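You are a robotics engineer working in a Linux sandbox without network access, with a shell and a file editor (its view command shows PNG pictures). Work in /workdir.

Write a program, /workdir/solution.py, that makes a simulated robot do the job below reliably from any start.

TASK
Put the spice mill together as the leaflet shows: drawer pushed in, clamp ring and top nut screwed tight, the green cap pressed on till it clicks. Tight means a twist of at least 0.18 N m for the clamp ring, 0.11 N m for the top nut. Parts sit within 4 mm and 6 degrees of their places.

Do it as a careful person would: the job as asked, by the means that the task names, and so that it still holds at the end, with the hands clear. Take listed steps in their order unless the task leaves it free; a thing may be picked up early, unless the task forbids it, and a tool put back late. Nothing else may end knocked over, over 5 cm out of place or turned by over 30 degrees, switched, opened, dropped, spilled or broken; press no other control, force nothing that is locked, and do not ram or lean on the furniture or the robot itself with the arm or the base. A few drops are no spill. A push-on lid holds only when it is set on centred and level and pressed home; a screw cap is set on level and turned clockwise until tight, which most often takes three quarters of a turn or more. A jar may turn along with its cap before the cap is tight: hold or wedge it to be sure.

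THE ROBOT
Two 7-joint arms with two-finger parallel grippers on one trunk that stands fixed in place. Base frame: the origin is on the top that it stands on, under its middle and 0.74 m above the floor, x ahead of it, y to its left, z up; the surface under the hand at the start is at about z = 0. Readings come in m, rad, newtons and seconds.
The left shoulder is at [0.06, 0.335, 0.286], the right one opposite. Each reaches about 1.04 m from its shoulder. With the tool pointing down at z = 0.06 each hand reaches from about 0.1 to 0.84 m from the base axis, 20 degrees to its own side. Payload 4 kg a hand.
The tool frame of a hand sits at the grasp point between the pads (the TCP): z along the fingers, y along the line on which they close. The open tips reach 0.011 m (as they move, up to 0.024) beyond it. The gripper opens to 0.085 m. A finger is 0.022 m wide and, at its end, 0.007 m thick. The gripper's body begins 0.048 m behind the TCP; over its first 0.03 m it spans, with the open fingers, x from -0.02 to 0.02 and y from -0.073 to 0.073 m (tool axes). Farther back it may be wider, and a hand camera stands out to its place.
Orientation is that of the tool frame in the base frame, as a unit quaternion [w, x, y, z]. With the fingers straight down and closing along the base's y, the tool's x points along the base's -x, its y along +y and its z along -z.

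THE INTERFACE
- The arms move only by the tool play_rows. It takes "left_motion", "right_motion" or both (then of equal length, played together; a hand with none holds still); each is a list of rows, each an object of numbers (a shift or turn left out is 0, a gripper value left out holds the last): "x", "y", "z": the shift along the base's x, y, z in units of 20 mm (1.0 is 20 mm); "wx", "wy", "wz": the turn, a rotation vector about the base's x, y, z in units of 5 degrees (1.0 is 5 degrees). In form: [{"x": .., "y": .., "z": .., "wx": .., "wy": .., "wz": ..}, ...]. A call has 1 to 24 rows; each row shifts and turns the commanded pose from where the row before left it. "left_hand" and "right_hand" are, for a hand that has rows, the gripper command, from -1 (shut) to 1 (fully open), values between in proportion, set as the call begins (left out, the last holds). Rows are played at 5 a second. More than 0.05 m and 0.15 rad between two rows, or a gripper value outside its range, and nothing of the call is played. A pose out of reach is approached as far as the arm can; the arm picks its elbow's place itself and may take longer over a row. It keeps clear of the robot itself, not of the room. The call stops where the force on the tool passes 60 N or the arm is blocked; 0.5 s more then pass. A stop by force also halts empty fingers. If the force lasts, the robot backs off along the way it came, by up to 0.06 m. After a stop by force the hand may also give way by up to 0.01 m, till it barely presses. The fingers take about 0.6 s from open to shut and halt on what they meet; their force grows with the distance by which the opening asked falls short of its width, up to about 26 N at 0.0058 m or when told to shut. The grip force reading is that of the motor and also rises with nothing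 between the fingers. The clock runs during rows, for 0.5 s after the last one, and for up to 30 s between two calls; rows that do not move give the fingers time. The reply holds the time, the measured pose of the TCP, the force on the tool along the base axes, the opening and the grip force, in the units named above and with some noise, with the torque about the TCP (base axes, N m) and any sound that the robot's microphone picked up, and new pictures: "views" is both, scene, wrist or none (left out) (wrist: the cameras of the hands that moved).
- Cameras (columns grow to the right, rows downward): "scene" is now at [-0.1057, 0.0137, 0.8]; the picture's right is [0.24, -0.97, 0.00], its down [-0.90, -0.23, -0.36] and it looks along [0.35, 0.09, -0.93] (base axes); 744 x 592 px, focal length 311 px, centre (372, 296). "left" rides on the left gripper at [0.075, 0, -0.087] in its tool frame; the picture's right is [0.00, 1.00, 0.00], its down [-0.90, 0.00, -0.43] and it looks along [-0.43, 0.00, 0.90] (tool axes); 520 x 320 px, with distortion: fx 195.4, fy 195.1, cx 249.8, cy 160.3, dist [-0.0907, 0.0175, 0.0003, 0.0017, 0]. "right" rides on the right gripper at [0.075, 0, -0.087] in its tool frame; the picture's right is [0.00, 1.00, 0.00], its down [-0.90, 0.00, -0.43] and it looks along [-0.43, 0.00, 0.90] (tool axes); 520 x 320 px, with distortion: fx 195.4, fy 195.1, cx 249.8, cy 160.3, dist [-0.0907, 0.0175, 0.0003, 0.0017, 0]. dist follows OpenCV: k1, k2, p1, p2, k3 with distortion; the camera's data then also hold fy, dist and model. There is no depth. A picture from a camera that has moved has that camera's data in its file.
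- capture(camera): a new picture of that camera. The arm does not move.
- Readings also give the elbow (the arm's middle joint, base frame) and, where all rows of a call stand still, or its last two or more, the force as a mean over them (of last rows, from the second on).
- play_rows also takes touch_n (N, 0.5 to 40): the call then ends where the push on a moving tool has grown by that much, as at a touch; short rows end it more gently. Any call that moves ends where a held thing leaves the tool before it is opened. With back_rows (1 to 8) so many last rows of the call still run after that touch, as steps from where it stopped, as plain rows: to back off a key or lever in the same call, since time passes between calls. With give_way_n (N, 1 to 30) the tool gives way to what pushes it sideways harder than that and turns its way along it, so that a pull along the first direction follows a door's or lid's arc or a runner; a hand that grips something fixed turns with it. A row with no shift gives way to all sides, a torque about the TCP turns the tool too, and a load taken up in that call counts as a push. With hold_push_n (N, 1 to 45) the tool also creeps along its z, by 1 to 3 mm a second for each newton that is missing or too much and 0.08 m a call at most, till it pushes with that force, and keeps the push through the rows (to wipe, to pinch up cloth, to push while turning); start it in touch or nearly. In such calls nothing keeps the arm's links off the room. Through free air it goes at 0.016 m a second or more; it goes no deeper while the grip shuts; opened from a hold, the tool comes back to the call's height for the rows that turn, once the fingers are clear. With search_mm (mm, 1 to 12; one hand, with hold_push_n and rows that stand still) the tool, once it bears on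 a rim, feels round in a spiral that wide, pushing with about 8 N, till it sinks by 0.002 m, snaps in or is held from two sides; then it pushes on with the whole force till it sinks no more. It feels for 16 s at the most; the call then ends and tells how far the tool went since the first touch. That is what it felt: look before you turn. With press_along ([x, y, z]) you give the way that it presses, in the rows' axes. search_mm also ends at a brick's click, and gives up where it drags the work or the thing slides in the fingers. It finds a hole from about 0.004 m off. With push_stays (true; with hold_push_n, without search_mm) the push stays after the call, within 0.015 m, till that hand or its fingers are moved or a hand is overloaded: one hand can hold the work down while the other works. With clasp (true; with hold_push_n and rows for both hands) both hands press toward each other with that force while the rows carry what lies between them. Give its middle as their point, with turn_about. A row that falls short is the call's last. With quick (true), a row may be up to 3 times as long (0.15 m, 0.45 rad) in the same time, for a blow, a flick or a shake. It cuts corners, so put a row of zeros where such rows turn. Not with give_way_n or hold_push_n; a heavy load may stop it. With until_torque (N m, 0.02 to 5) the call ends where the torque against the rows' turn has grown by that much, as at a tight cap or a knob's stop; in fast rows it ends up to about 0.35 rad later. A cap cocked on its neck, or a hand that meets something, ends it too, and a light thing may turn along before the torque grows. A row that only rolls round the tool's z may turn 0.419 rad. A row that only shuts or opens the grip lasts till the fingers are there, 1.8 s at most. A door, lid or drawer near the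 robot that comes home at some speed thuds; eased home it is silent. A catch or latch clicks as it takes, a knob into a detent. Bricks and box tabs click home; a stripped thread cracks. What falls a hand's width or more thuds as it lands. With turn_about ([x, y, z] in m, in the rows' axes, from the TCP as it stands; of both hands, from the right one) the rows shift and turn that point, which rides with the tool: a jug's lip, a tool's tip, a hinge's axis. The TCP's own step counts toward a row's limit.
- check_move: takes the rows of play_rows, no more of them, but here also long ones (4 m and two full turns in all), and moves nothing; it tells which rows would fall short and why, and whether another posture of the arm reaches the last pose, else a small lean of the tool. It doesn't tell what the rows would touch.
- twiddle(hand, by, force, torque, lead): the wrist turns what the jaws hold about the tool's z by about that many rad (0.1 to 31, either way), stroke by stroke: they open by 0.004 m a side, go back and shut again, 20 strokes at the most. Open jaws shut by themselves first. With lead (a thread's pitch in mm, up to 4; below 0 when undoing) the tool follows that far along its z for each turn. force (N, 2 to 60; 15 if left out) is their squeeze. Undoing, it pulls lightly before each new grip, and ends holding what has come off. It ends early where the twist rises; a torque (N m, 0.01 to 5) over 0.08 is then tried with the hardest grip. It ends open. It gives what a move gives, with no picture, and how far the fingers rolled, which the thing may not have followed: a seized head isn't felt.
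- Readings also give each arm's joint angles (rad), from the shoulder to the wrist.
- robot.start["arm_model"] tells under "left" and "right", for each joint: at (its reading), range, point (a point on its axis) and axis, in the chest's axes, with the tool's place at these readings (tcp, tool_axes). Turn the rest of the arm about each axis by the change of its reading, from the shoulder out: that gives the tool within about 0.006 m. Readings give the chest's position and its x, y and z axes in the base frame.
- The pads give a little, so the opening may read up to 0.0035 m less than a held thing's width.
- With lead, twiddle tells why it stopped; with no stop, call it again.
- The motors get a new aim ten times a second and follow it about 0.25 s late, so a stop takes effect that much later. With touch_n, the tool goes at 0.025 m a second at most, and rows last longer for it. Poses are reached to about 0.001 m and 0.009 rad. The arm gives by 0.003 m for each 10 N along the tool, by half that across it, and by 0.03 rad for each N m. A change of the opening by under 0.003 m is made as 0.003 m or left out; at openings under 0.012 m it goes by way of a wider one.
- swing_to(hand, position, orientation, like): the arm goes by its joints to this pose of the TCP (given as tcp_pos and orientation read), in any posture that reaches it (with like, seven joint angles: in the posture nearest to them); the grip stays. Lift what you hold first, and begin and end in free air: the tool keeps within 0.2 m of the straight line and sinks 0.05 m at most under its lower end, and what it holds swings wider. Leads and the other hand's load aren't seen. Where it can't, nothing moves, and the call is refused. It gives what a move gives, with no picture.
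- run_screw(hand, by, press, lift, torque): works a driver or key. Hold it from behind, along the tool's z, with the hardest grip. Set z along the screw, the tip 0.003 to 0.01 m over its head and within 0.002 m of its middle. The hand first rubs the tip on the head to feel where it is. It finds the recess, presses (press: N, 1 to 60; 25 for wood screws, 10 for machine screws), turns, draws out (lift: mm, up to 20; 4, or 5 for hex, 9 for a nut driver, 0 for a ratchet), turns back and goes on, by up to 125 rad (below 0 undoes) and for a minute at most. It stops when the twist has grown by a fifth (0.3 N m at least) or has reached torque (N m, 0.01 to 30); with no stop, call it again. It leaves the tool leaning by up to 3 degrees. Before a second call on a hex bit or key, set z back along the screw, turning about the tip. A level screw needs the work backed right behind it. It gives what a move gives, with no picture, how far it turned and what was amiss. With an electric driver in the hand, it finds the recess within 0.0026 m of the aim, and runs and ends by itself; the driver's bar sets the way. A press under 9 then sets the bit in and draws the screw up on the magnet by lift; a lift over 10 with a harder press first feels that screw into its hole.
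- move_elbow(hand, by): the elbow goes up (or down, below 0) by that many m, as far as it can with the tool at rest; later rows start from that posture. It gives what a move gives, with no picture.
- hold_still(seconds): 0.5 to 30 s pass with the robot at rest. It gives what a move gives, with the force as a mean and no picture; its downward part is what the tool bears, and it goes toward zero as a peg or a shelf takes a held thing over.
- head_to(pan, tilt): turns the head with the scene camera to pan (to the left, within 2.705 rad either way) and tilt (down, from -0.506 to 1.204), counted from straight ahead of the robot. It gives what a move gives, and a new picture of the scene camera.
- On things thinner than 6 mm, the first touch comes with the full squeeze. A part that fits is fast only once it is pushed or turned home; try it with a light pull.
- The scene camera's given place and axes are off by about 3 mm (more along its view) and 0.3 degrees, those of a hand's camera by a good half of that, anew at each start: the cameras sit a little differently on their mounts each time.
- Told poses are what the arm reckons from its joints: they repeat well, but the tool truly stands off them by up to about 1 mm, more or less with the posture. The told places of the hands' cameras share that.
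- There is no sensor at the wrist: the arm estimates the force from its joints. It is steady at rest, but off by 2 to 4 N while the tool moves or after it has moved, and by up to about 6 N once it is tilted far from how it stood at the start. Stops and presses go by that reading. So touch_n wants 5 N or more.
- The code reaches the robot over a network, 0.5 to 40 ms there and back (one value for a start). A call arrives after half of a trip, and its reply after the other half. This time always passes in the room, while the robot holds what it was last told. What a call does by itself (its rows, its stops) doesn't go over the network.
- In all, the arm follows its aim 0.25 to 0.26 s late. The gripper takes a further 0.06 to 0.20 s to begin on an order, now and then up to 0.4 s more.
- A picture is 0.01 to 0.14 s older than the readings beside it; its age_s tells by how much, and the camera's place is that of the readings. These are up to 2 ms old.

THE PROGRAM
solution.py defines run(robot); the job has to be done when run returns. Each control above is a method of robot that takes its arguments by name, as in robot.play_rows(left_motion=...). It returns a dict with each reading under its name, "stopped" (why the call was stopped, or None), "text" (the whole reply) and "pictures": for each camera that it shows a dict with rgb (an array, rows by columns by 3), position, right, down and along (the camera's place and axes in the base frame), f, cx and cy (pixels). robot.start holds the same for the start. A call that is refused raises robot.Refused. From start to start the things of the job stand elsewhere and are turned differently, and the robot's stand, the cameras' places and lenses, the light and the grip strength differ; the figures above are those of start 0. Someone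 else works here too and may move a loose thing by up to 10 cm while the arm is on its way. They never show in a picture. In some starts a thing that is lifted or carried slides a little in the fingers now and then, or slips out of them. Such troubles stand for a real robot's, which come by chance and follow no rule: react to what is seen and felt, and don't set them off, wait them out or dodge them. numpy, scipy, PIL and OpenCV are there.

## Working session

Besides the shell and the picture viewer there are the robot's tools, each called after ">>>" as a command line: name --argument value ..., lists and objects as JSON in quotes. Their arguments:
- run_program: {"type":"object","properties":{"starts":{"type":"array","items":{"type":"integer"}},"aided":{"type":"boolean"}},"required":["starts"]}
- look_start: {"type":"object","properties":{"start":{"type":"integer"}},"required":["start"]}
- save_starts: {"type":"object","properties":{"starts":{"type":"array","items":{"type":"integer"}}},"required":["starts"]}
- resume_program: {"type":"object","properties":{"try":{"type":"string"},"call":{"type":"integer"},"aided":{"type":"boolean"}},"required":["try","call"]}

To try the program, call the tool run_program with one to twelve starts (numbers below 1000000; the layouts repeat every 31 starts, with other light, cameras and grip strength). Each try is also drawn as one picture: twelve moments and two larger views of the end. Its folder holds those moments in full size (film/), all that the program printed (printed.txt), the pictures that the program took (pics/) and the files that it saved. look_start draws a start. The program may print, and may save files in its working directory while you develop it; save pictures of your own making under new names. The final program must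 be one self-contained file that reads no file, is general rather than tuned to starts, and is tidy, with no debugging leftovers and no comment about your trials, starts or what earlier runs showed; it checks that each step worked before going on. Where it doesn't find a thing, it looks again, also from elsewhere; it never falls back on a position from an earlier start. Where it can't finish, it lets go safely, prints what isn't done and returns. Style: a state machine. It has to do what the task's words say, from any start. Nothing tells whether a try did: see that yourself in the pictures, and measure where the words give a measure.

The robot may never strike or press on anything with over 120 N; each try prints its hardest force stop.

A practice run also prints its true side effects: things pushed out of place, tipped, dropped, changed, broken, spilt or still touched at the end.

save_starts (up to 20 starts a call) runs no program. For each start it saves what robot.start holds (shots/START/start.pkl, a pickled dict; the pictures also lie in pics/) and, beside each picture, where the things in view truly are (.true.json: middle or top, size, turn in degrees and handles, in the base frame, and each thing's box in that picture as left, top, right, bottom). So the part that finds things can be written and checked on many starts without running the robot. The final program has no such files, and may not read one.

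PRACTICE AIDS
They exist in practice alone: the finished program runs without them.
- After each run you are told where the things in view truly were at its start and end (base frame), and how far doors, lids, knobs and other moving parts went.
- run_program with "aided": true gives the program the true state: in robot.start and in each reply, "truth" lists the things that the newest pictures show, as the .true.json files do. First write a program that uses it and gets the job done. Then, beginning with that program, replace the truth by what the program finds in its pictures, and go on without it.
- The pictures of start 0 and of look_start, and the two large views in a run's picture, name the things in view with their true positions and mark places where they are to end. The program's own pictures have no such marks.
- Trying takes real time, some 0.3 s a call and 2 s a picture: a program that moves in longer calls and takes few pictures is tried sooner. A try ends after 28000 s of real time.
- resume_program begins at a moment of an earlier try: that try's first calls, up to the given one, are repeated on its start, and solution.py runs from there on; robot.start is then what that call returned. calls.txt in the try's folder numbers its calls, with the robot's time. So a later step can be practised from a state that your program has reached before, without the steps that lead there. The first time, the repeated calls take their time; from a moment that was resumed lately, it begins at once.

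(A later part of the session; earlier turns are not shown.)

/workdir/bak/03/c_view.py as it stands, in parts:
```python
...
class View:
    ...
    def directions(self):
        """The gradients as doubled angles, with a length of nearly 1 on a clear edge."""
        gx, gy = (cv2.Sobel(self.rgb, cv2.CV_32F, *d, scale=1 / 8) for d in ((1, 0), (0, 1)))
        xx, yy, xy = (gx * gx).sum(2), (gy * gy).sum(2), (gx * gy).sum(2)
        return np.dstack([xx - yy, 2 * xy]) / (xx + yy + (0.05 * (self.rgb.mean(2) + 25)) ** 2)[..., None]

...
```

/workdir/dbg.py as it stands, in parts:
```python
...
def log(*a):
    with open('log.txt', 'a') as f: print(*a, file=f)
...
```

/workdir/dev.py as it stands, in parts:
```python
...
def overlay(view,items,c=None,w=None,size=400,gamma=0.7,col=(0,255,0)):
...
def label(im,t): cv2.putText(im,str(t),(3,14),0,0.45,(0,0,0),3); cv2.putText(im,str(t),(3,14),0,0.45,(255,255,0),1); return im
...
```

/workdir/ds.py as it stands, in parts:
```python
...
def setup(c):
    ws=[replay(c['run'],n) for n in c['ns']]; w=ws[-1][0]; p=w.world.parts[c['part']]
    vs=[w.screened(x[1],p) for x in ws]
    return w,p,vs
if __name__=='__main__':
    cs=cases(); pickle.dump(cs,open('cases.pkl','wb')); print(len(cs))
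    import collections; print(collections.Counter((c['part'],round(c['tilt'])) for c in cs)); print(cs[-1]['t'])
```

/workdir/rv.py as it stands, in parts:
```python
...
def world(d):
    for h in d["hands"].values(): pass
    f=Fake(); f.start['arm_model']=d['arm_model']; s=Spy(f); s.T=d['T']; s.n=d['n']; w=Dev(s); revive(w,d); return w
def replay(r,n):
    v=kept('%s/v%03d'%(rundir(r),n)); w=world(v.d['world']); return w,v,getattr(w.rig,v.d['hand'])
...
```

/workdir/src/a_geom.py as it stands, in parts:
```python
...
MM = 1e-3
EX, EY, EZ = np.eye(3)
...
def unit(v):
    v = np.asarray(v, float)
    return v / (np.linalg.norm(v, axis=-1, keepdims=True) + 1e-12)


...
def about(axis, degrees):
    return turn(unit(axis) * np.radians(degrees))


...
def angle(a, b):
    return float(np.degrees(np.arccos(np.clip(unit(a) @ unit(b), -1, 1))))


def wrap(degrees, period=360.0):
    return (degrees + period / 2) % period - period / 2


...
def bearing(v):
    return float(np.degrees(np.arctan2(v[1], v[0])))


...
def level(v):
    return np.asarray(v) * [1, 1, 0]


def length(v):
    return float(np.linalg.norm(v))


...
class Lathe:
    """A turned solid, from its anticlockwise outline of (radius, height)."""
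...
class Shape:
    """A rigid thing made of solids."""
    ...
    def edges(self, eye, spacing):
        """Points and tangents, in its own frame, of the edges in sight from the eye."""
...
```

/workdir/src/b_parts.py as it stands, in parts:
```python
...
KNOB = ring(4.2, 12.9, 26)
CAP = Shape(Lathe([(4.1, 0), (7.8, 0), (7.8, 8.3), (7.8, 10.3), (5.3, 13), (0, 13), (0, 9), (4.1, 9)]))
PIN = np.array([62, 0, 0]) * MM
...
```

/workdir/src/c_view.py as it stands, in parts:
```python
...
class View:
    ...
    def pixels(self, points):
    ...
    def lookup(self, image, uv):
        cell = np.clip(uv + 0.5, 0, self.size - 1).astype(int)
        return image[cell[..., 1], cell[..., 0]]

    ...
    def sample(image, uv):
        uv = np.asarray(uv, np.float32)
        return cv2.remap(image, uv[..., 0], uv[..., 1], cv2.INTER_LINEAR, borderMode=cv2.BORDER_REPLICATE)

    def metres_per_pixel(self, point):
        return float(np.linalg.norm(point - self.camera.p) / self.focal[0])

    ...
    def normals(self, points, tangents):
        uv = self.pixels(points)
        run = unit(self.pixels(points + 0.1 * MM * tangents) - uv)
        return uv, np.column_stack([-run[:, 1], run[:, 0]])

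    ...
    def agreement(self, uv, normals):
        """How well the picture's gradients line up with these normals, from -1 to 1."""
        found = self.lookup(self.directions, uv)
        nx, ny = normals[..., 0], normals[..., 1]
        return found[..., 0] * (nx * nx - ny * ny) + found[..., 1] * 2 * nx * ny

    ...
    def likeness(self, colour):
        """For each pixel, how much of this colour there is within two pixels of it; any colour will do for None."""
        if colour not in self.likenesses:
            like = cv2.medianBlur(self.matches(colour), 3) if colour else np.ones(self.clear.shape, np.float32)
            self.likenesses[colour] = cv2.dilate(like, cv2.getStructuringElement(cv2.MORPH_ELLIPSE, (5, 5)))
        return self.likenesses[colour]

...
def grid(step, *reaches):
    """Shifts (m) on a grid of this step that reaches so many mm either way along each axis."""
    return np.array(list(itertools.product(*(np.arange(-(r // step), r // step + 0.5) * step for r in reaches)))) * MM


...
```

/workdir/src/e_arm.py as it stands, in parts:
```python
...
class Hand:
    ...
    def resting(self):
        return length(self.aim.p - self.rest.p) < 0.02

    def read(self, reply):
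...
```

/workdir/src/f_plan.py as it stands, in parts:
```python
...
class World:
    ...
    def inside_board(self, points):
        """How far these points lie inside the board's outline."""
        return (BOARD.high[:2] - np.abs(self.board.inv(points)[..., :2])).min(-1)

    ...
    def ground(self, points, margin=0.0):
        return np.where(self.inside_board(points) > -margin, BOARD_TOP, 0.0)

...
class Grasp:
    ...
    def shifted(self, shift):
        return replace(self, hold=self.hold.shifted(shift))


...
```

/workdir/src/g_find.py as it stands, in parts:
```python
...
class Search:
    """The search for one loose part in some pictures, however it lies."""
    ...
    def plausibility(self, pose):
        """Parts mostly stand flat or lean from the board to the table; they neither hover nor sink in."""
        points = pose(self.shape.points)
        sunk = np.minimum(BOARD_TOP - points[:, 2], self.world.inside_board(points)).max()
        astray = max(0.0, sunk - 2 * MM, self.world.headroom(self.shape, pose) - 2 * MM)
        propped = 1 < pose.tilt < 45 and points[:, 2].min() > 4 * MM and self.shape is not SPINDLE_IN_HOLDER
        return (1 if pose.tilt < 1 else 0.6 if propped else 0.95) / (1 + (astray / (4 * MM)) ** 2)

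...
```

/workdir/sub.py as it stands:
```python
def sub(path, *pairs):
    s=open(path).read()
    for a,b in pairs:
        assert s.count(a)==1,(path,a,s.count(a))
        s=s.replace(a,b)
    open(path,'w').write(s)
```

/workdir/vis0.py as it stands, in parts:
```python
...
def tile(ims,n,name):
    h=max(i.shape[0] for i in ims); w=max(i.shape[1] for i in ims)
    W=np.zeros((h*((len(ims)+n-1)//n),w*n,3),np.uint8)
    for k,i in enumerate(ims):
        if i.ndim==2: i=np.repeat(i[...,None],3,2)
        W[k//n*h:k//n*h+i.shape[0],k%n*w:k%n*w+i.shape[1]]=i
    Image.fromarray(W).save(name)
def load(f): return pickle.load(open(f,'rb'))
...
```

View /workdir/pics/a.png

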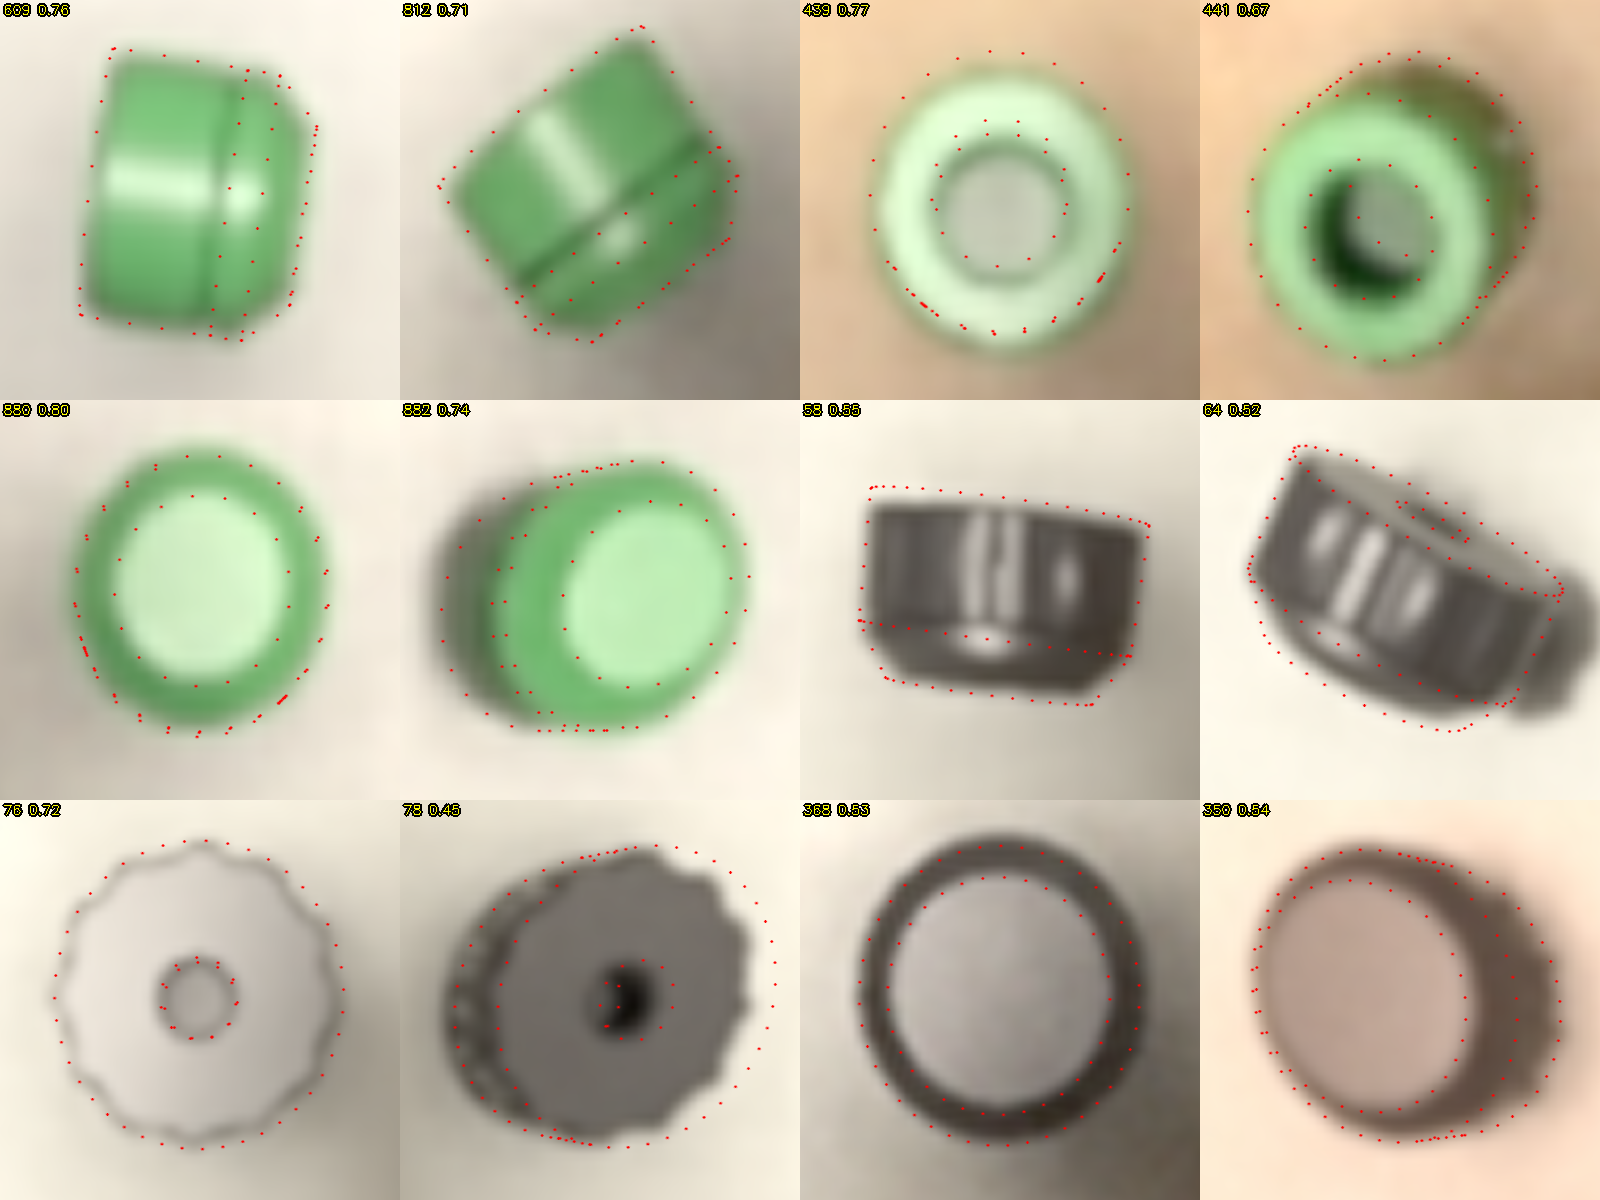

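```bash
cd /workdir && python3 - <<'EOF'
from sub import sub
sub('src/b_parts.py',
("(7.8, 8.3), (7.8, 10.3), (5.3, 13)","(7.8, 7.1), (7.8, 8.6), (7.8, 10), (5.3, 13)"))
EOF
cat > sharp.py <<'EOF'
from ds import *
from scipy.spatial import cKDTree
def ridge(v):
    if not hasattr(v,'ridge'):
        gx,gy=(cv2.Sobel(v.light,cv2.CV_32F,*d) for d in ((1,0),(0,1)))
        slope=np.log((gx*gx+gy*gy).sum(2)+1)
        a=np.arctan2(v.directions[...,1],v.directions[...,0])/2; n=np.dstack([np.cos(a),np.sin(a)])
        here=np.dstack(np.meshgrid(*map(np.arange,v.size)))
        ahead,behind=(v.sample(slope,here+k*n) for k in (1,-1))
        v.ridge=here+n*np.clip((ahead-behind)/(2*np.maximum(2*slope-ahead-behind,1e-3)),-3,3)[...,None]
    return v.ridge
SIG=0.45; BO,BI=0.45,0.15; POW=3
def sharp(shape,v,pose,shifts,colour=None):
    P,T=v.edges(shape,pose,1.3)
    if len(P)<8: return np.zeros(len(shifts))
    placed=pose(P); uv,n=v.normals(placed,T@pose.R.T)
    hull=cv2.convexHull(uv.astype(np.float32)); outer=np.array([cv2.pointPolygonTest(hull,tuple(map(float,u)),True)<0.5 for u in uv])
    d=uv[:,None]-uv; across=np.abs((d*n[:,None]).sum(2)); dist=np.linalg.norm(d,axis=2)
    w=2.5*1.5/(np.exp(-0.5*(dist/1.5)**2-0.5*(across/0.7)**2)*(n@n.T)**4).sum(1)
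    mid=pose(shape.middle); q=uv+(v.pixels(mid+shifts)-v.pixels(mid))[:,None]
    gap=((v.lookup(ridge(v),q)-q)*n).sum(2)
    st=np.linalg.norm(v.lookup(v.directions,q),axis=2)+1e-6
    s=st*np.maximum(v.agreement(q,n)/st,0)**POW*np.exp(-0.5*(gap/SIG)**2)
    if colour: s=s*v.lookup(v.likeness(colour),q)
    return (s-np.where(outer,BO,BI))@w
def hyps(S,spot):
    W=S.world; p=S.part; out=[]
    edge=abs(W.inside_board(spot))<p.shape.radius
    grounds={W.ground(spot,s*(4*MM+S.foot/4)).item() for s in (-1,1)}
    for tilt in (range(0,181,15) if edge else (0,)+p.tumbles):
        if p.reversible and tilt>90: break
        for y in range(0,360,15 if tilt%180 else 360):
            for g in (grounds if tilt%90==0 else {0.0} if edge else grounds): out.append(S.resting(about(EZ,y)@about(EX,tilt),spot,g))
    return out
def rank(S,spot,views,colour=None):
    sh=grid(0.4,4,4,0); k=int(len(sh)**.5); res=[]
    for pose in hyps(S,spot):
        maps=[sharp(S.shape,v,pose,sh,colour).reshape(k,k) for v in views]
        tot=sum(ndimage.grey_dilation(m,structure=-np.add.outer(*[np.arange(-3,4)**2*0.35]*2)) for m in maps)
        j=np.argmax(tot); ps=pose.shifted(sh[j]); res.append((tot.flat[j],ps,S.plausibility(ps)))
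    return sorted(res,key=lambda r:-r[0])
if __name__=='__main__':
    cs=[c for c in load('cases.pkl') if c['part']==sys.argv[1]]; ims=[]
    for c in cs:
        w,p,vs=setup(c); S=Search(w.world,p,vs); t=time.time(); r=rank(S,level(c['centre'])+[.0007,-.0005,0],S.views)
        b=r[0]; riv=next(x for x in r if angle(x[1].z,b[1].z)>35 and (not p.reversible or angle(x[1].z,b[1].z)<145))
        print(c['run'],c['ns'],'true',c['tilt'],'best %.0f t%.0f b%.0f pl%.2f'%(b[0],b[1].tilt,bearing(b[1].z),b[2]),'rival %.0f t%.0f b%.0f pl%.2f'%(riv[0],riv[1].tilt,bearing(riv[1].z),riv[2]),'%.1fs'%(time.time()-t),'' if abs(b[1].tilt-c['tilt'])<12 else 'WRONG')
        ims+=[label(overlay(v,[(p.shape,b[1])],w=p.shape.radius*2.8,size=200,col=(255,0,0)),'%d t%d'%(n,c['tilt'])) for v,n in zip(vs,c['ns'])]
    tile(ims,8,'pics/%s.png'%sys.argv[1][:3])
EOF
./both sharp.py cap "top nut"
```

```text
030_start5 [403] true 0 best 12 t0 b0 pl1.00 rival 8 t180 b-90 pl0.95 0.6s 
030_start5 [474] true 0 best 25 t0 b0 pl1.00 rival 10 t180 b-90 pl0.95 0.6s 
032_start11 [30, 32] true 0 best 32 t0 b0 pl1.00 rival 10 t180 b-90 pl0.95 8.0s 
032_start3 [27] true 0 best 39 t180 b-90 pl0.95 rival 37 t0 b0 pl1.00 4.1s WRONG
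033_start62 [439, 441] true 180 best 27 t180 b-90 pl0.95 rival 5 t0 b0 pl1.00 1.1s 
033_start62 [593, 595] true 180 best 39 t180 b-90 pl0.95 rival 23 t0 b0 pl1.00 1.3s 
033_start62 [609, 611] true 90 best -4 t135 b-165 pl0.95 rival -6 t90 b-165 pl0.95 1.1s WRONG
033_start62 [764] true 90 best -3 t90 b15 pl0.95 rival -7 t180 b-90 pl0.95 1.1s 
033_start62 [812] true 90 best -4 t90 b-30 pl0.95 rival -9 t135 b-30 pl0.95 0.7s 
033_start62 [865, 867] true 90 best -12 t90 b-30 pl0.95 rival -26 t135 b-60 pl0.95 1.2s 
033_start62 [880, 882] true 0 best 63 t0 b0 pl1.00 rival 48 t180 b-90 pl0.95 1.2s 
033_start70 [425] true 0 best 35 t0 b0 pl1.00 rival 19 t180 b-90 pl0.95 0.9s 
034_start74 [37, 40] true 90 best -6 t150 b-135 pl0.95 rival -15 t165 b120 pl0.95 6.8s WRONG
034_start74 [37, 42] true 90 best 6 t150 b-135 pl0.95 rival -0 t90 b180 pl0.95 6.2s WRONG
034_start74 [37, 44] true 90 best 8 t150 b-135 pl0.95 rival 1 t90 b180 pl0.95 6.1s WRONG
034_start75 [38, 40] true 134 best 24 t135 b-15 pl0.95 rival 12 t135 b165 pl0.95 1.5s 
034_start75 [38, 42] true 134 best 5 t135 b-15 pl0.95 rival -13 t135 b165 pl0.95 1.3s 
034_start75 [38, 44] true 134 best 5 t135 b-15 pl0.95 rival -15 t135 b165 pl0.95 1.3s 
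030_start5 [311, 313] true 32 best -17 t150 b-15 pl0.95 rival -27 t135 b165 pl0.95 8.6s WRONG
030_start5 [328, 330] true 0 best 17 t0 b0 pl1.00 rival 10 t180 b-90 pl0.95 0.8s 
033_start62 [368] true 0 best 29 t180 b-90 pl0.95 rival 25 t0 b0 pl1.00 0.3s WRONG
033_start70 [348, 350] true 0 best 64 t0 b0 pl1.00 rival 63 t180 b-90 pl0.95 0.6s 
034_start64 [29, 31] true 90 best 3 t90 b180 pl0.95 rival -27 t150 b-45 pl0.71 10.0s 
034_start64 [29, 33] true 90 best 4 t90 b180 pl0.95 rival -26 t150 b-45 pl0.71 11.3s 
034_start64 [29, 35] true 90 best 5 t90 b180 pl0.95 rival -25 t150 b-45 pl0.71 7.7s 
034_start67 [30, 32] true 33 best 22 t150 b-0 pl0.95 rival -2 t45 b-15 pl0.83 7.2s WRONG
034_start67 [30, 34] true 33 best 21 t150 b-0 pl0.95 rival -2 t45 b-15 pl0.83 7.9s WRONG
034_start67 [30, 36] true 33 best 10 t150 b-0 pl0.95 rival -5 t150 b165 pl0.95 7.4s WRONG
034_start74 [29, 31] true 33 best -9 t30 b-90 pl0.95 rival -22 t150 b90 pl0.88 7.4s 
034_start74 [29, 33] true 33 best -9 t30 b-90 pl0.95 rival -22 t150 b90 pl0.88 8.4s 
034_start74 [29, 35] true 33 best -3 t150 b90 pl0.88 rival -13 t60 b30 pl0.84 8.4s WRONG
034_start75 [58, 60] true 90 best -40 t90 b-90 pl0.95 rival -57 t0 b0 pl1.00 0.6s 
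034_start75 [58, 62] true 90 best 0 t90 b-90 pl0.95 rival -22 t90 b90 pl0.95 0.6s 
034_start75 [58, 64] true 90 best -32 t90 b-90 pl0.95 rival -57 t90 b90 pl0.95 0.6s 
034_start75 [76, 78] true 180 best -43 t180 b-90 pl0.95 rival -45 t0 b0 pl1.00 0.7s 
034_start75 [76, 81] true 180 best 6 t180 b-90 pl0.95 rival -26 t0 b0 pl1.00 0.9s 
034_start75 [76, 83] true 180 best -26 t180 b-90 pl0.95 rival -35 t0 b0 pl1.00 0.7s 
```

```bash
cd /workdir && cat > t.py <<'EOF'
from sharp import *
cs=load('cases.pkl')
ims=[]
for run,n,name,tilt in [('033_start62',609,'cap',90),('033_start62',812,'cap',90),('033_start62',611,'cap',90),('033_start62',441,'cap',180),('033_start62',880,'cap',0),('033_start62',882,'cap',0),('034_start75',58,'top nut',90),('034_start75',64,'top nut',90),('034_start75',76,'top nut',180),('034_start75',78,'top nut',180),('033_start62',368,'top nut',0),('033_start70',350,'top nut',0)]:
    c=[c for c in cs if c['run']==run and n in c['ns']][0]
    w,v,h=replay(run,n); p=w.world.parts[name]; S=Search(w.world,p,[v]); spot=level(c['centre'])
    r=[x for x in rank(S,spot,[v]) if abs(x[1].tilt-tilt)<5][0]; pose=r[1]
    cc=pose(p.shape.middle); W=p.shape.radius*2.4; size=400
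    im=overlay(v,[(p.shape,pose)],c=cc,w=W,size=size,col=(255,0,0))
    uv=v.pixels(cc); half=W/v.metres_per_pixel(cc)/2/max(0.5,unit(cc-v.camera.p)@v.camera.z); k=size/2/half
    R=ridge(v); here=np.dstack(np.meshgrid(*map(np.arange,v.size))); m=(np.abs(R-here).max(2)<0.6)&(np.abs(here-uv).max(2)<half)&(np.linalg.norm(v.directions,axis=2)>0.4)
    for q in R[m]: u=(q-uv)*k+size/2; cv2.circle(im,(int(u[0]),int(u[1])),2,(0,0,255),-1)
    ims.append(label(im,'%d %.0f k%.1f'%(n,r[0],k)))
tile(ims,4,'pics/a.png')
EOF
python3 t.py
```

```text
(no output)
```

View /workdir/pics/a.png

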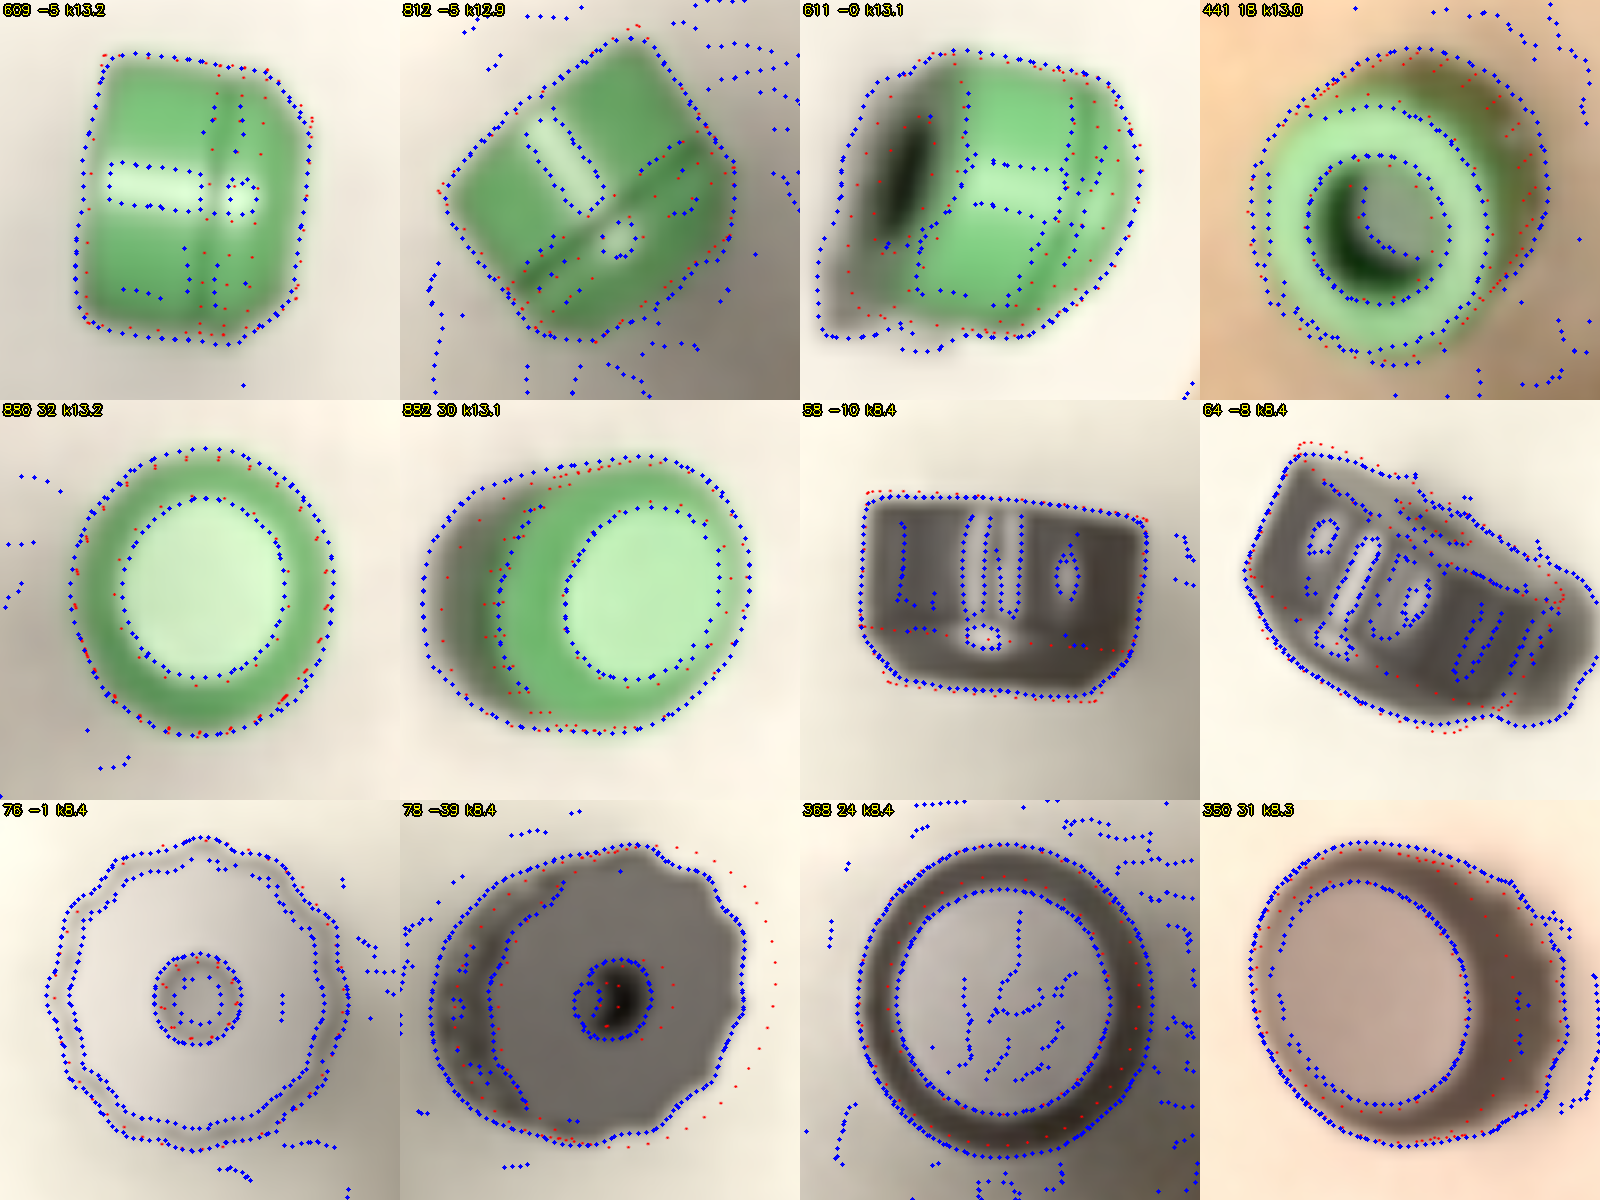

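```bash
cd /workdir && cat > t.py <<'EOF'
from sharp import *
cs=load('cases.pkl')
def plane(v,c,R,half,size=400):
    g=(np.arange(size)-size/2+.5)*2*half/size; X,Y=np.meshgrid(g,-g); P=c+X[...,None]*R[:,0]+Y[...,None]*R[:,1]
    im=cv2.remap(v.rgb,*v.pixels(P).astype(np.float32).transpose(2,0,1),cv2.INTER_CUBIC); im=(255*(im/np.percentile(im,99.5)).clip(0,1)**.7).astype(np.uint8).copy()
    uv=v.pixels(P).reshape(-1,2); tree=cKDTree(uv)
    Rr=ridge(v); here=np.dstack(np.meshgrid(*map(np.arange,v.size))); m=(np.abs(Rr-here).max(2)<0.6)&(np.abs(here-v.pixels(c)).max(2)<30)&(np.linalg.norm(v.directions,axis=2)>0.4)
    d,i=tree.query(Rr[m])
    for k in i[d<0.2]: cv2.circle(im,(int(k%size),int(k//size)),2,(0,0,255),-1)
    for t in np.arange(-15,16,5):
        u=int(size/2+t*MM/half*size/2); cv2.line(im,(u,0),(u,size),(255,0,0),1); cv2.line(im,(0,u),(size,u),(255,0,0),1)
    return im
ims=[]
for run,n,name,z in [('034_start75',76,'top nut',29),('034_start75',78,'top nut',29),('034_start75',81,'top nut',29),('034_start75',83,'top nut',29),('033_start62',368,'top nut',29),('033_start70',350,'top nut',29),('034_start75',58,'top nut',26),('033_start62',609,'cap',20),('033_start62',812,'cap',20),('033_start62',880,'cap',25),('033_start62',593,'cap',25),('033_start62',595,'cap',25)]:
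    c=[c for c in cs if c['run']==run and n in c['ns']][0]
    w,v,h=replay(run,n); print(n,c['t'],angle(v.camera.p-c['centre'],EZ),length(v.camera.p-c['centre']))
    ims.append(label(plane(v,level(c['centre'])+z*MM*EZ,np.eye(3),0.02 if name!='cap' else 0.0125),n))
tile(ims,4,'pics/a.png')
EOF
python3 t.py
```

```text
76 {'name': 'top nut', 'centre': [0.381, -0.114, 0.021], 'size': [0.028, 0.028, 0.017], 'yaw': -27.0, 'tilt': 180, 'foot_top_z': [0.012, 0.029]} 1.8671240322815634 0.17488673469057892
78 {'name': 'top nut', 'centre': [0.381, -0.114, 0.021], 'size': [0.028, 0.028, 0.017], 'yaw': -27.0, 'tilt': 180, 'foot_top_z': [0.012, 0.029]} 24.30180053739235 0.19224272344985438
81 {'name': 'top nut', 'centre': [0.381, -0.114, 0.021], 'size': [0.028, 0.028, 0.017], 'yaw': -27.0, 'tilt': 180, 'foot_top_z': [0.012, 0.029]} 26.575205372305664 0.17485458332204648
83 {'name': 'top nut', 'centre': [0.381, -0.114, 0.021], 'size': [0.028, 0.028, 0.017], 'yaw': -27.0, 'tilt': 180, 'foot_top_z': [0.012, 0.029]} 24.026876224672186 0.19214693840855804
368 {'name': 'top nut', 'centre': [0.293, -0.131, 0.021], 'size': [0.028, 0.028, 0.017], 'yaw': -63.0, 'tilt': 0, 'foot_top_z': [0.012, 0.029]} 1.5508007721973895 0.17630018705976752
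350 {'name': 'top nut', 'centre': [0.269, -0.205, 0.021], 'size': [0.028, 0.028, 0.017], 'yaw': -15.0, 'tilt': 0, 'foot_top_z': [0.012, 0.029]} 24.187663151170575 0.19206506009995097
58 {'name': 'top nut', 'centre': [0.381, -0.11, 0.026], 'size': [0.028, 0.028, 0.017], 'yaw': 0.0, 'tilt': 90, 'foot_top_z': [0.007, 0.045]} 1.5821663802778825 0.17525215768318023
609 {'name': 'knob cap', 'centre': [0.223, -0.111, 0.02], 'size': [0.016, 0.016, 0.013], 'yaw': 102.0, 'tilt': 90, 'foot_top_z': [0.011, 0.029]} 3.8141820434673273 0.18022520001983008
812 {'name': 'knob cap', 'centre': [0.259, -0.072, 0.02], 'size': [0.016, 0.016, 0.013], 'yaw': -120.0, 'tilt': 90, 'foot_top_z': [0.011, 0.029]} 3.6713045214224844 0.1755593470707355
880 {'name': 'knob cap', 'centre': [0.262, -0.074, 0.019], 'size': [0.016, 0.016, 0.013], 'yaw': 43.0, 'tilt': 0, 'foot_top_z': [0.012, 0.025]} 4.491993159700907 0.18060597829320804
593 {'name': 'knob cap', 'centre': [0.221, -0.111, 0.019], 'size': [0.016, 0.016, 0.013], 'yaw': -62.0, 'tilt': 180, 'foot_top_z': [0.012, 0.025]} 3.5337158063821774 0.1769335575911008
595 {'name': 'knob cap', 'centre': [0.221, -0.111, 0.019], 'size': [0.016, 0.016, 0.013], 'yaw': -62.0, 'tilt': 180, 'foot_top_z': [0.012, 0.025]} 21.24633675644841 0.1764632897364222
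```

View /workdir/pics/a.png

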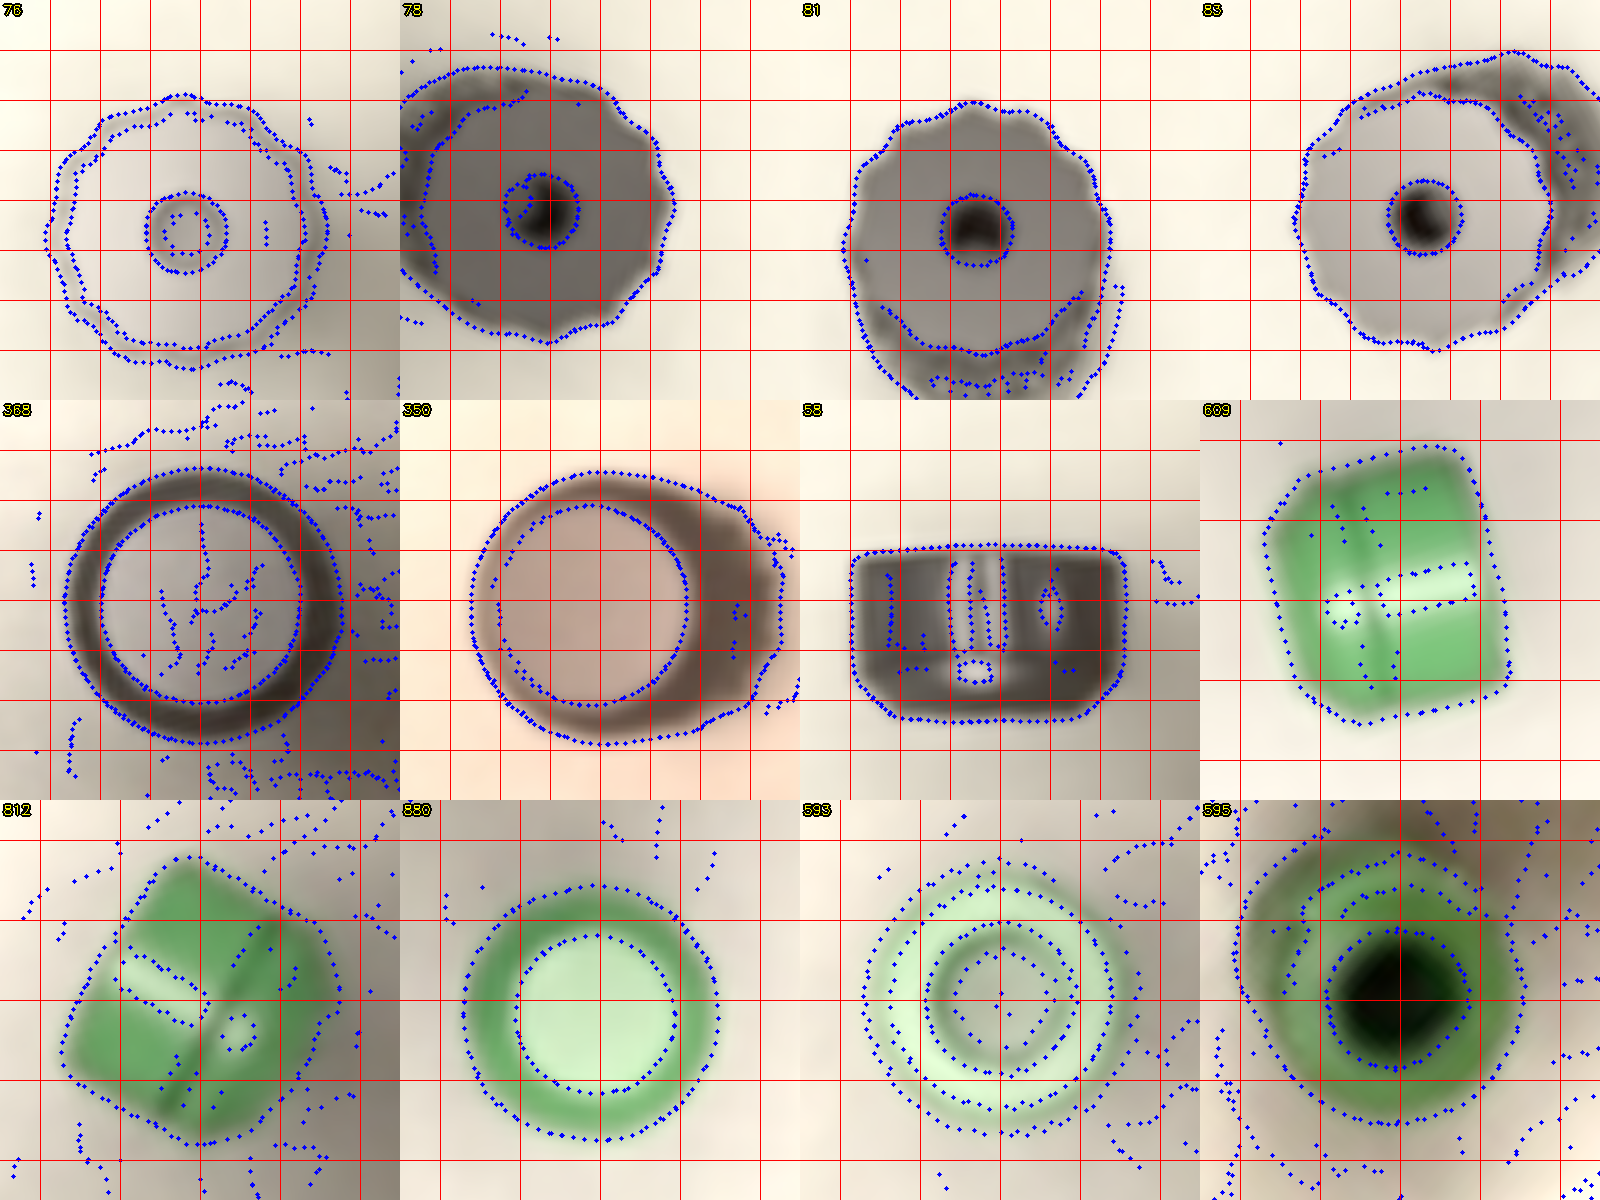

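```bash
cd /workdir && python3 - <<'EOF'
import re
s=open('src/b_parts.py').read()
s=re.sub(r"NUT = Shape.*","NUT = Shape(Lathe([(3.6, 0), (12.9, 0), (14, 13), (10, 17), (0, 17), (0, 12), (3.6, 12)]))",s)
s=re.sub(r"CAP = Shape.*","CAP = Shape(Lathe([(4.4, 0), (7.8, 0), (8, 6.9), (8, 8.5), (7.9, 10), (5, 13), (0, 13), (0, 9), (4.4, 9)]))",s)
open('src/b_parts.py','w').write(s)
EOF
./both sharp.py cap "top nut"
```

```text
030_start5 [403] true 0 best 23 t0 b0 pl1.00 rival 9 t180 b-90 pl0.95 0.4s 
030_start5 [474] true 0 best 50 t0 b0 pl1.00 rival 20 t180 b-90 pl0.95 0.5s 
032_start11 [30, 32] true 0 best 65 t0 b0 pl1.00 rival 16 t180 b-90 pl0.95 5.9s 
032_start3 [27] true 0 best 40 t0 b0 pl1.00 rival 39 t180 b-90 pl0.95 2.8s 
033_start62 [439, 441] true 180 best 37 t180 b-90 pl0.95 rival 3 t0 b0 pl1.00 1.1s 
033_start62 [593, 595] true 180 best 38 t180 b-90 pl0.95 rival 22 t0 b0 pl1.00 1.1s 
033_start62 [609, 611] true 90 best -4 t135 b-165 pl0.95 rival -4 t90 b-165 pl0.95 1.2s WRONG
033_start62 [764] true 90 best -1 t90 b15 pl0.95 rival -8 t135 b15 pl0.95 0.6s 
033_start62 [812] true 90 best -2 t90 b-30 pl0.95 rival -9 t135 b-30 pl0.95 0.6s 
033_start62 [865, 867] true 90 best -5 t90 b-30 pl0.95 rival -17 t135 b-45 pl0.95 1.1s 
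033_start62 [880, 882] true 0 best 98 t0 b0 pl1.00 rival 59 t180 b-90 pl0.95 1.1s 
033_start70 [425] true 0 best 61 t0 b0 pl1.00 rival 31 t180 b-90 pl0.95 0.8s 
034_start74 [37, 40] true 90 best -9 t150 b-135 pl0.95 rival -10 t90 b180 pl0.95 6.8s WRONG
034_start74 [37, 42] true 90 best 8 t90 b180 pl0.95 rival 3 t150 b-135 pl0.95 6.4s 
034_start74 [37, 44] true 90 best 7 t90 b180 pl0.95 rival 4 t150 b-135 pl0.95 6.9s 
034_start75 [38, 40] true 134 best 17 t135 b-15 pl0.95 rival 13 t135 b165 pl0.95 1.6s 
034_start75 [38, 42] true 134 best 3 t135 b-15 pl0.95 rival -9 t135 b165 pl0.95 1.3s 
034_start75 [38, 44] true 134 best 1 t135 b-15 pl0.95 rival -9 t135 b165 pl0.95 1.4s 
030_start5 [311, 313] true 32 best -15 t30 b180 pl0.95 rival -20 t135 b165 pl0.95 7.1s 
030_start5 [328, 330] true 0 best 81 t0 b0 pl1.00 rival -33 t180 b-90 pl0.95 0.7s 
033_start62 [368] true 0 best 112 t0 b0 pl1.00 rival -13 t180 b-90 pl0.95 0.3s 
033_start70 [348, 350] true 0 best 169 t0 b0 pl1.00 rival 2 t180 b-90 pl0.95 0.6s 
034_start64 [29, 31] true 90 best 17 t90 b180 pl0.95 rival -22 t165 b150 pl0.94 7.5s 
034_start64 [29, 33] true 90 best 18 t90 b180 pl0.95 rival -23 t165 b150 pl0.94 7.6s 
034_start64 [29, 35] true 90 best 18 t90 b180 pl0.95 rival -22 t165 b150 pl0.94 7.6s 
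034_start67 [30, 32] true 33 best 4 t30 b180 pl0.95 rival -0 t135 b180 pl0.95 6.8s 
034_start67 [30, 34] true 33 best 4 t30 b180 pl0.95 rival -1 t135 b180 pl0.95 6.3s 
034_start67 [30, 36] true 33 best 8 t30 b180 pl0.95 rival -4 t150 b-15 pl0.95 6.5s 
034_start74 [29, 31] true 33 best 31 t30 b-90 pl0.95 rival -25 t165 b135 pl0.69 6.8s 
034_start74 [29, 33] true 33 best 28 t30 b-90 pl0.95 rival -28 t165 b135 pl0.69 7.0s 
034_start74 [29, 35] true 33 best -7 t30 b-90 pl0.95 rival -17 t120 b-150 pl0.90 7.2s 
034_start75 [58, 60] true 90 best -48 t90 b-90 pl0.95 rival -58 t90 b90 pl0.95 0.5s 
034_start75 [58, 62] true 90 best -12 t90 b-90 pl0.95 rival -37 t90 b90 pl0.95 0.7s 
034_start75 [58, 64] true 90 best -34 t90 b-90 pl0.95 rival -55 t90 b90 pl0.95 0.5s 
034_start75 [76, 78] true 180 best -49 t180 b-90 pl0.95 rival -57 t0 b0 pl1.00 0.8s 
034_start75 [76, 81] true 180 best -2 t180 b-90 pl0.95 rival -33 t0 b0 pl1.00 0.9s 
034_start75 [76, 83] true 180 best -11 t180 b-90 pl0.95 rival -55 t0 b0 pl1.00 0.7s 
```

```bash
cd /workdir && python3 - <<'EOF'
from sub import sub
sub('sharp.py',("def sharp(shape,v,pose,shifts,colour=None):","DBG={}\ndef sharp(shape,v,pose,shifts,colour=None):"),
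("    return (s-np","    DBG.update(q=q,s=s,w=w,outer=outer)\n    return (s-np"),
("""    sh=grid(0.4,4,4,0); k=int(len(sh)**.5); res=[]
    for pose in hyps(S,spot):
        maps""","""    res=[one(S,pose,views,4,colour) for pose in hyps(S,spot)]
    res.sort(key=lambda r:-r[0]); out=[]
    for r in res:
        if len(out)<6 and all(angle(r[1].z,o[1].z)>25 for o in out):
            for step in (6,3):
                for axis in [EZ]+[np.cross(EZ,r[1].z)]*(abs(wrap(r[1].tilt,90))>1):
                    if abs(wrap(r[1].tilt,180))<1: continue
                    g=r[1](S.shape.points)[:,2].min()
                    r=max([r]+[one(S,S.resting(about(axis,d)@r[1].R,r[1](S.shape.middle),g),views,1.6,colour) for d in (-step,step)],key=by_cost)
            out.append(r)
    return sorted(out,key=lambda r:-r[0])
def one(S,pose,views,reach,colour):
        sh=grid(0.4,reach+.01,reach+.01,0); k=int(len(sh)**.5)
        maps"""),
("res.append((tot.flat[j],ps,S.plausibility(ps)))\n    return sorted(res,key=lambda r:-r[0])","return (tot.flat[j],ps,S.plausibility(ps))"))
EOF
cat > t.py <<'EOF'
from sharp import *
cs=load('cases.pkl')
ims=[]
for run,n,name,tilt in [('033_start62',609,'cap',90),('033_start62',812,'cap',90),('033_start62',611,'cap',90),('033_start62',611,'cap',135),('034_start74',37,'cap',90),('034_start74',40,'cap',90),('034_start75',58,'top nut',90),('034_start75',60,'top nut',90),('034_start75',76,'top nut',180),('034_start75',78,'top nut',180),('034_start67',30,'top nut',30),('034_start75',38,'cap',135)]:
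    c=[c for c in cs if c['run']==run and n in c['ns']][0]
    w,v,h=replay(run,n); p=w.world.parts[name]; S=Search(w.world,p,[v]); spot=level(c['centre'])
    r=[x for x in rank(S,spot,[v]) if abs(x[1].tilt-tilt)<12]
    if not r: continue
    r=r[0]; pose=r[1]; sh=grid(.2,1,1,0); j=np.argmax(sharp(p.shape,v,pose,sh))
    cc=pose(p.shape.middle); W=p.shape.radius*2.4; size=400
    im=overlay(v,[],c=cc,w=W,size=size)
    uv=v.pixels(cc); half=W/v.metres_per_pixel(cc)/2/max(0.5,unit(cc-v.camera.p)@v.camera.z); k=size/2/half
    R=ridge(v); here=np.dstack(np.meshgrid(*map(np.arange,v.size))); m=(np.abs(R-here).max(2)<0.6)&(np.abs(here-uv).max(2)<half)&(np.linalg.norm(v.directions,axis=2)>0.4)
    for q in R[m]: u=(q-uv)*k+size/2; cv2.circle(im,(int(u[0]),int(u[1])),1,(0,0,255),-1)
    for q,s,ww,o in zip(DBG['q'][j],DBG['s'][j],DBG['w'],DBG['outer']): u=(q-uv)*k+size/2; cv2.circle(im,(int(u[0]),int(u[1])),int(1+3*ww**.5),(int(255*(1-s)),int(255*s),0),-1 if o else 1)
    ims.append(label(im,'%d %.0f t%d'%(n,r[0],pose.tilt)))
tile(ims,4,'pics/a.png')
EOF
python3 t.py
```

```text
(no output)
```

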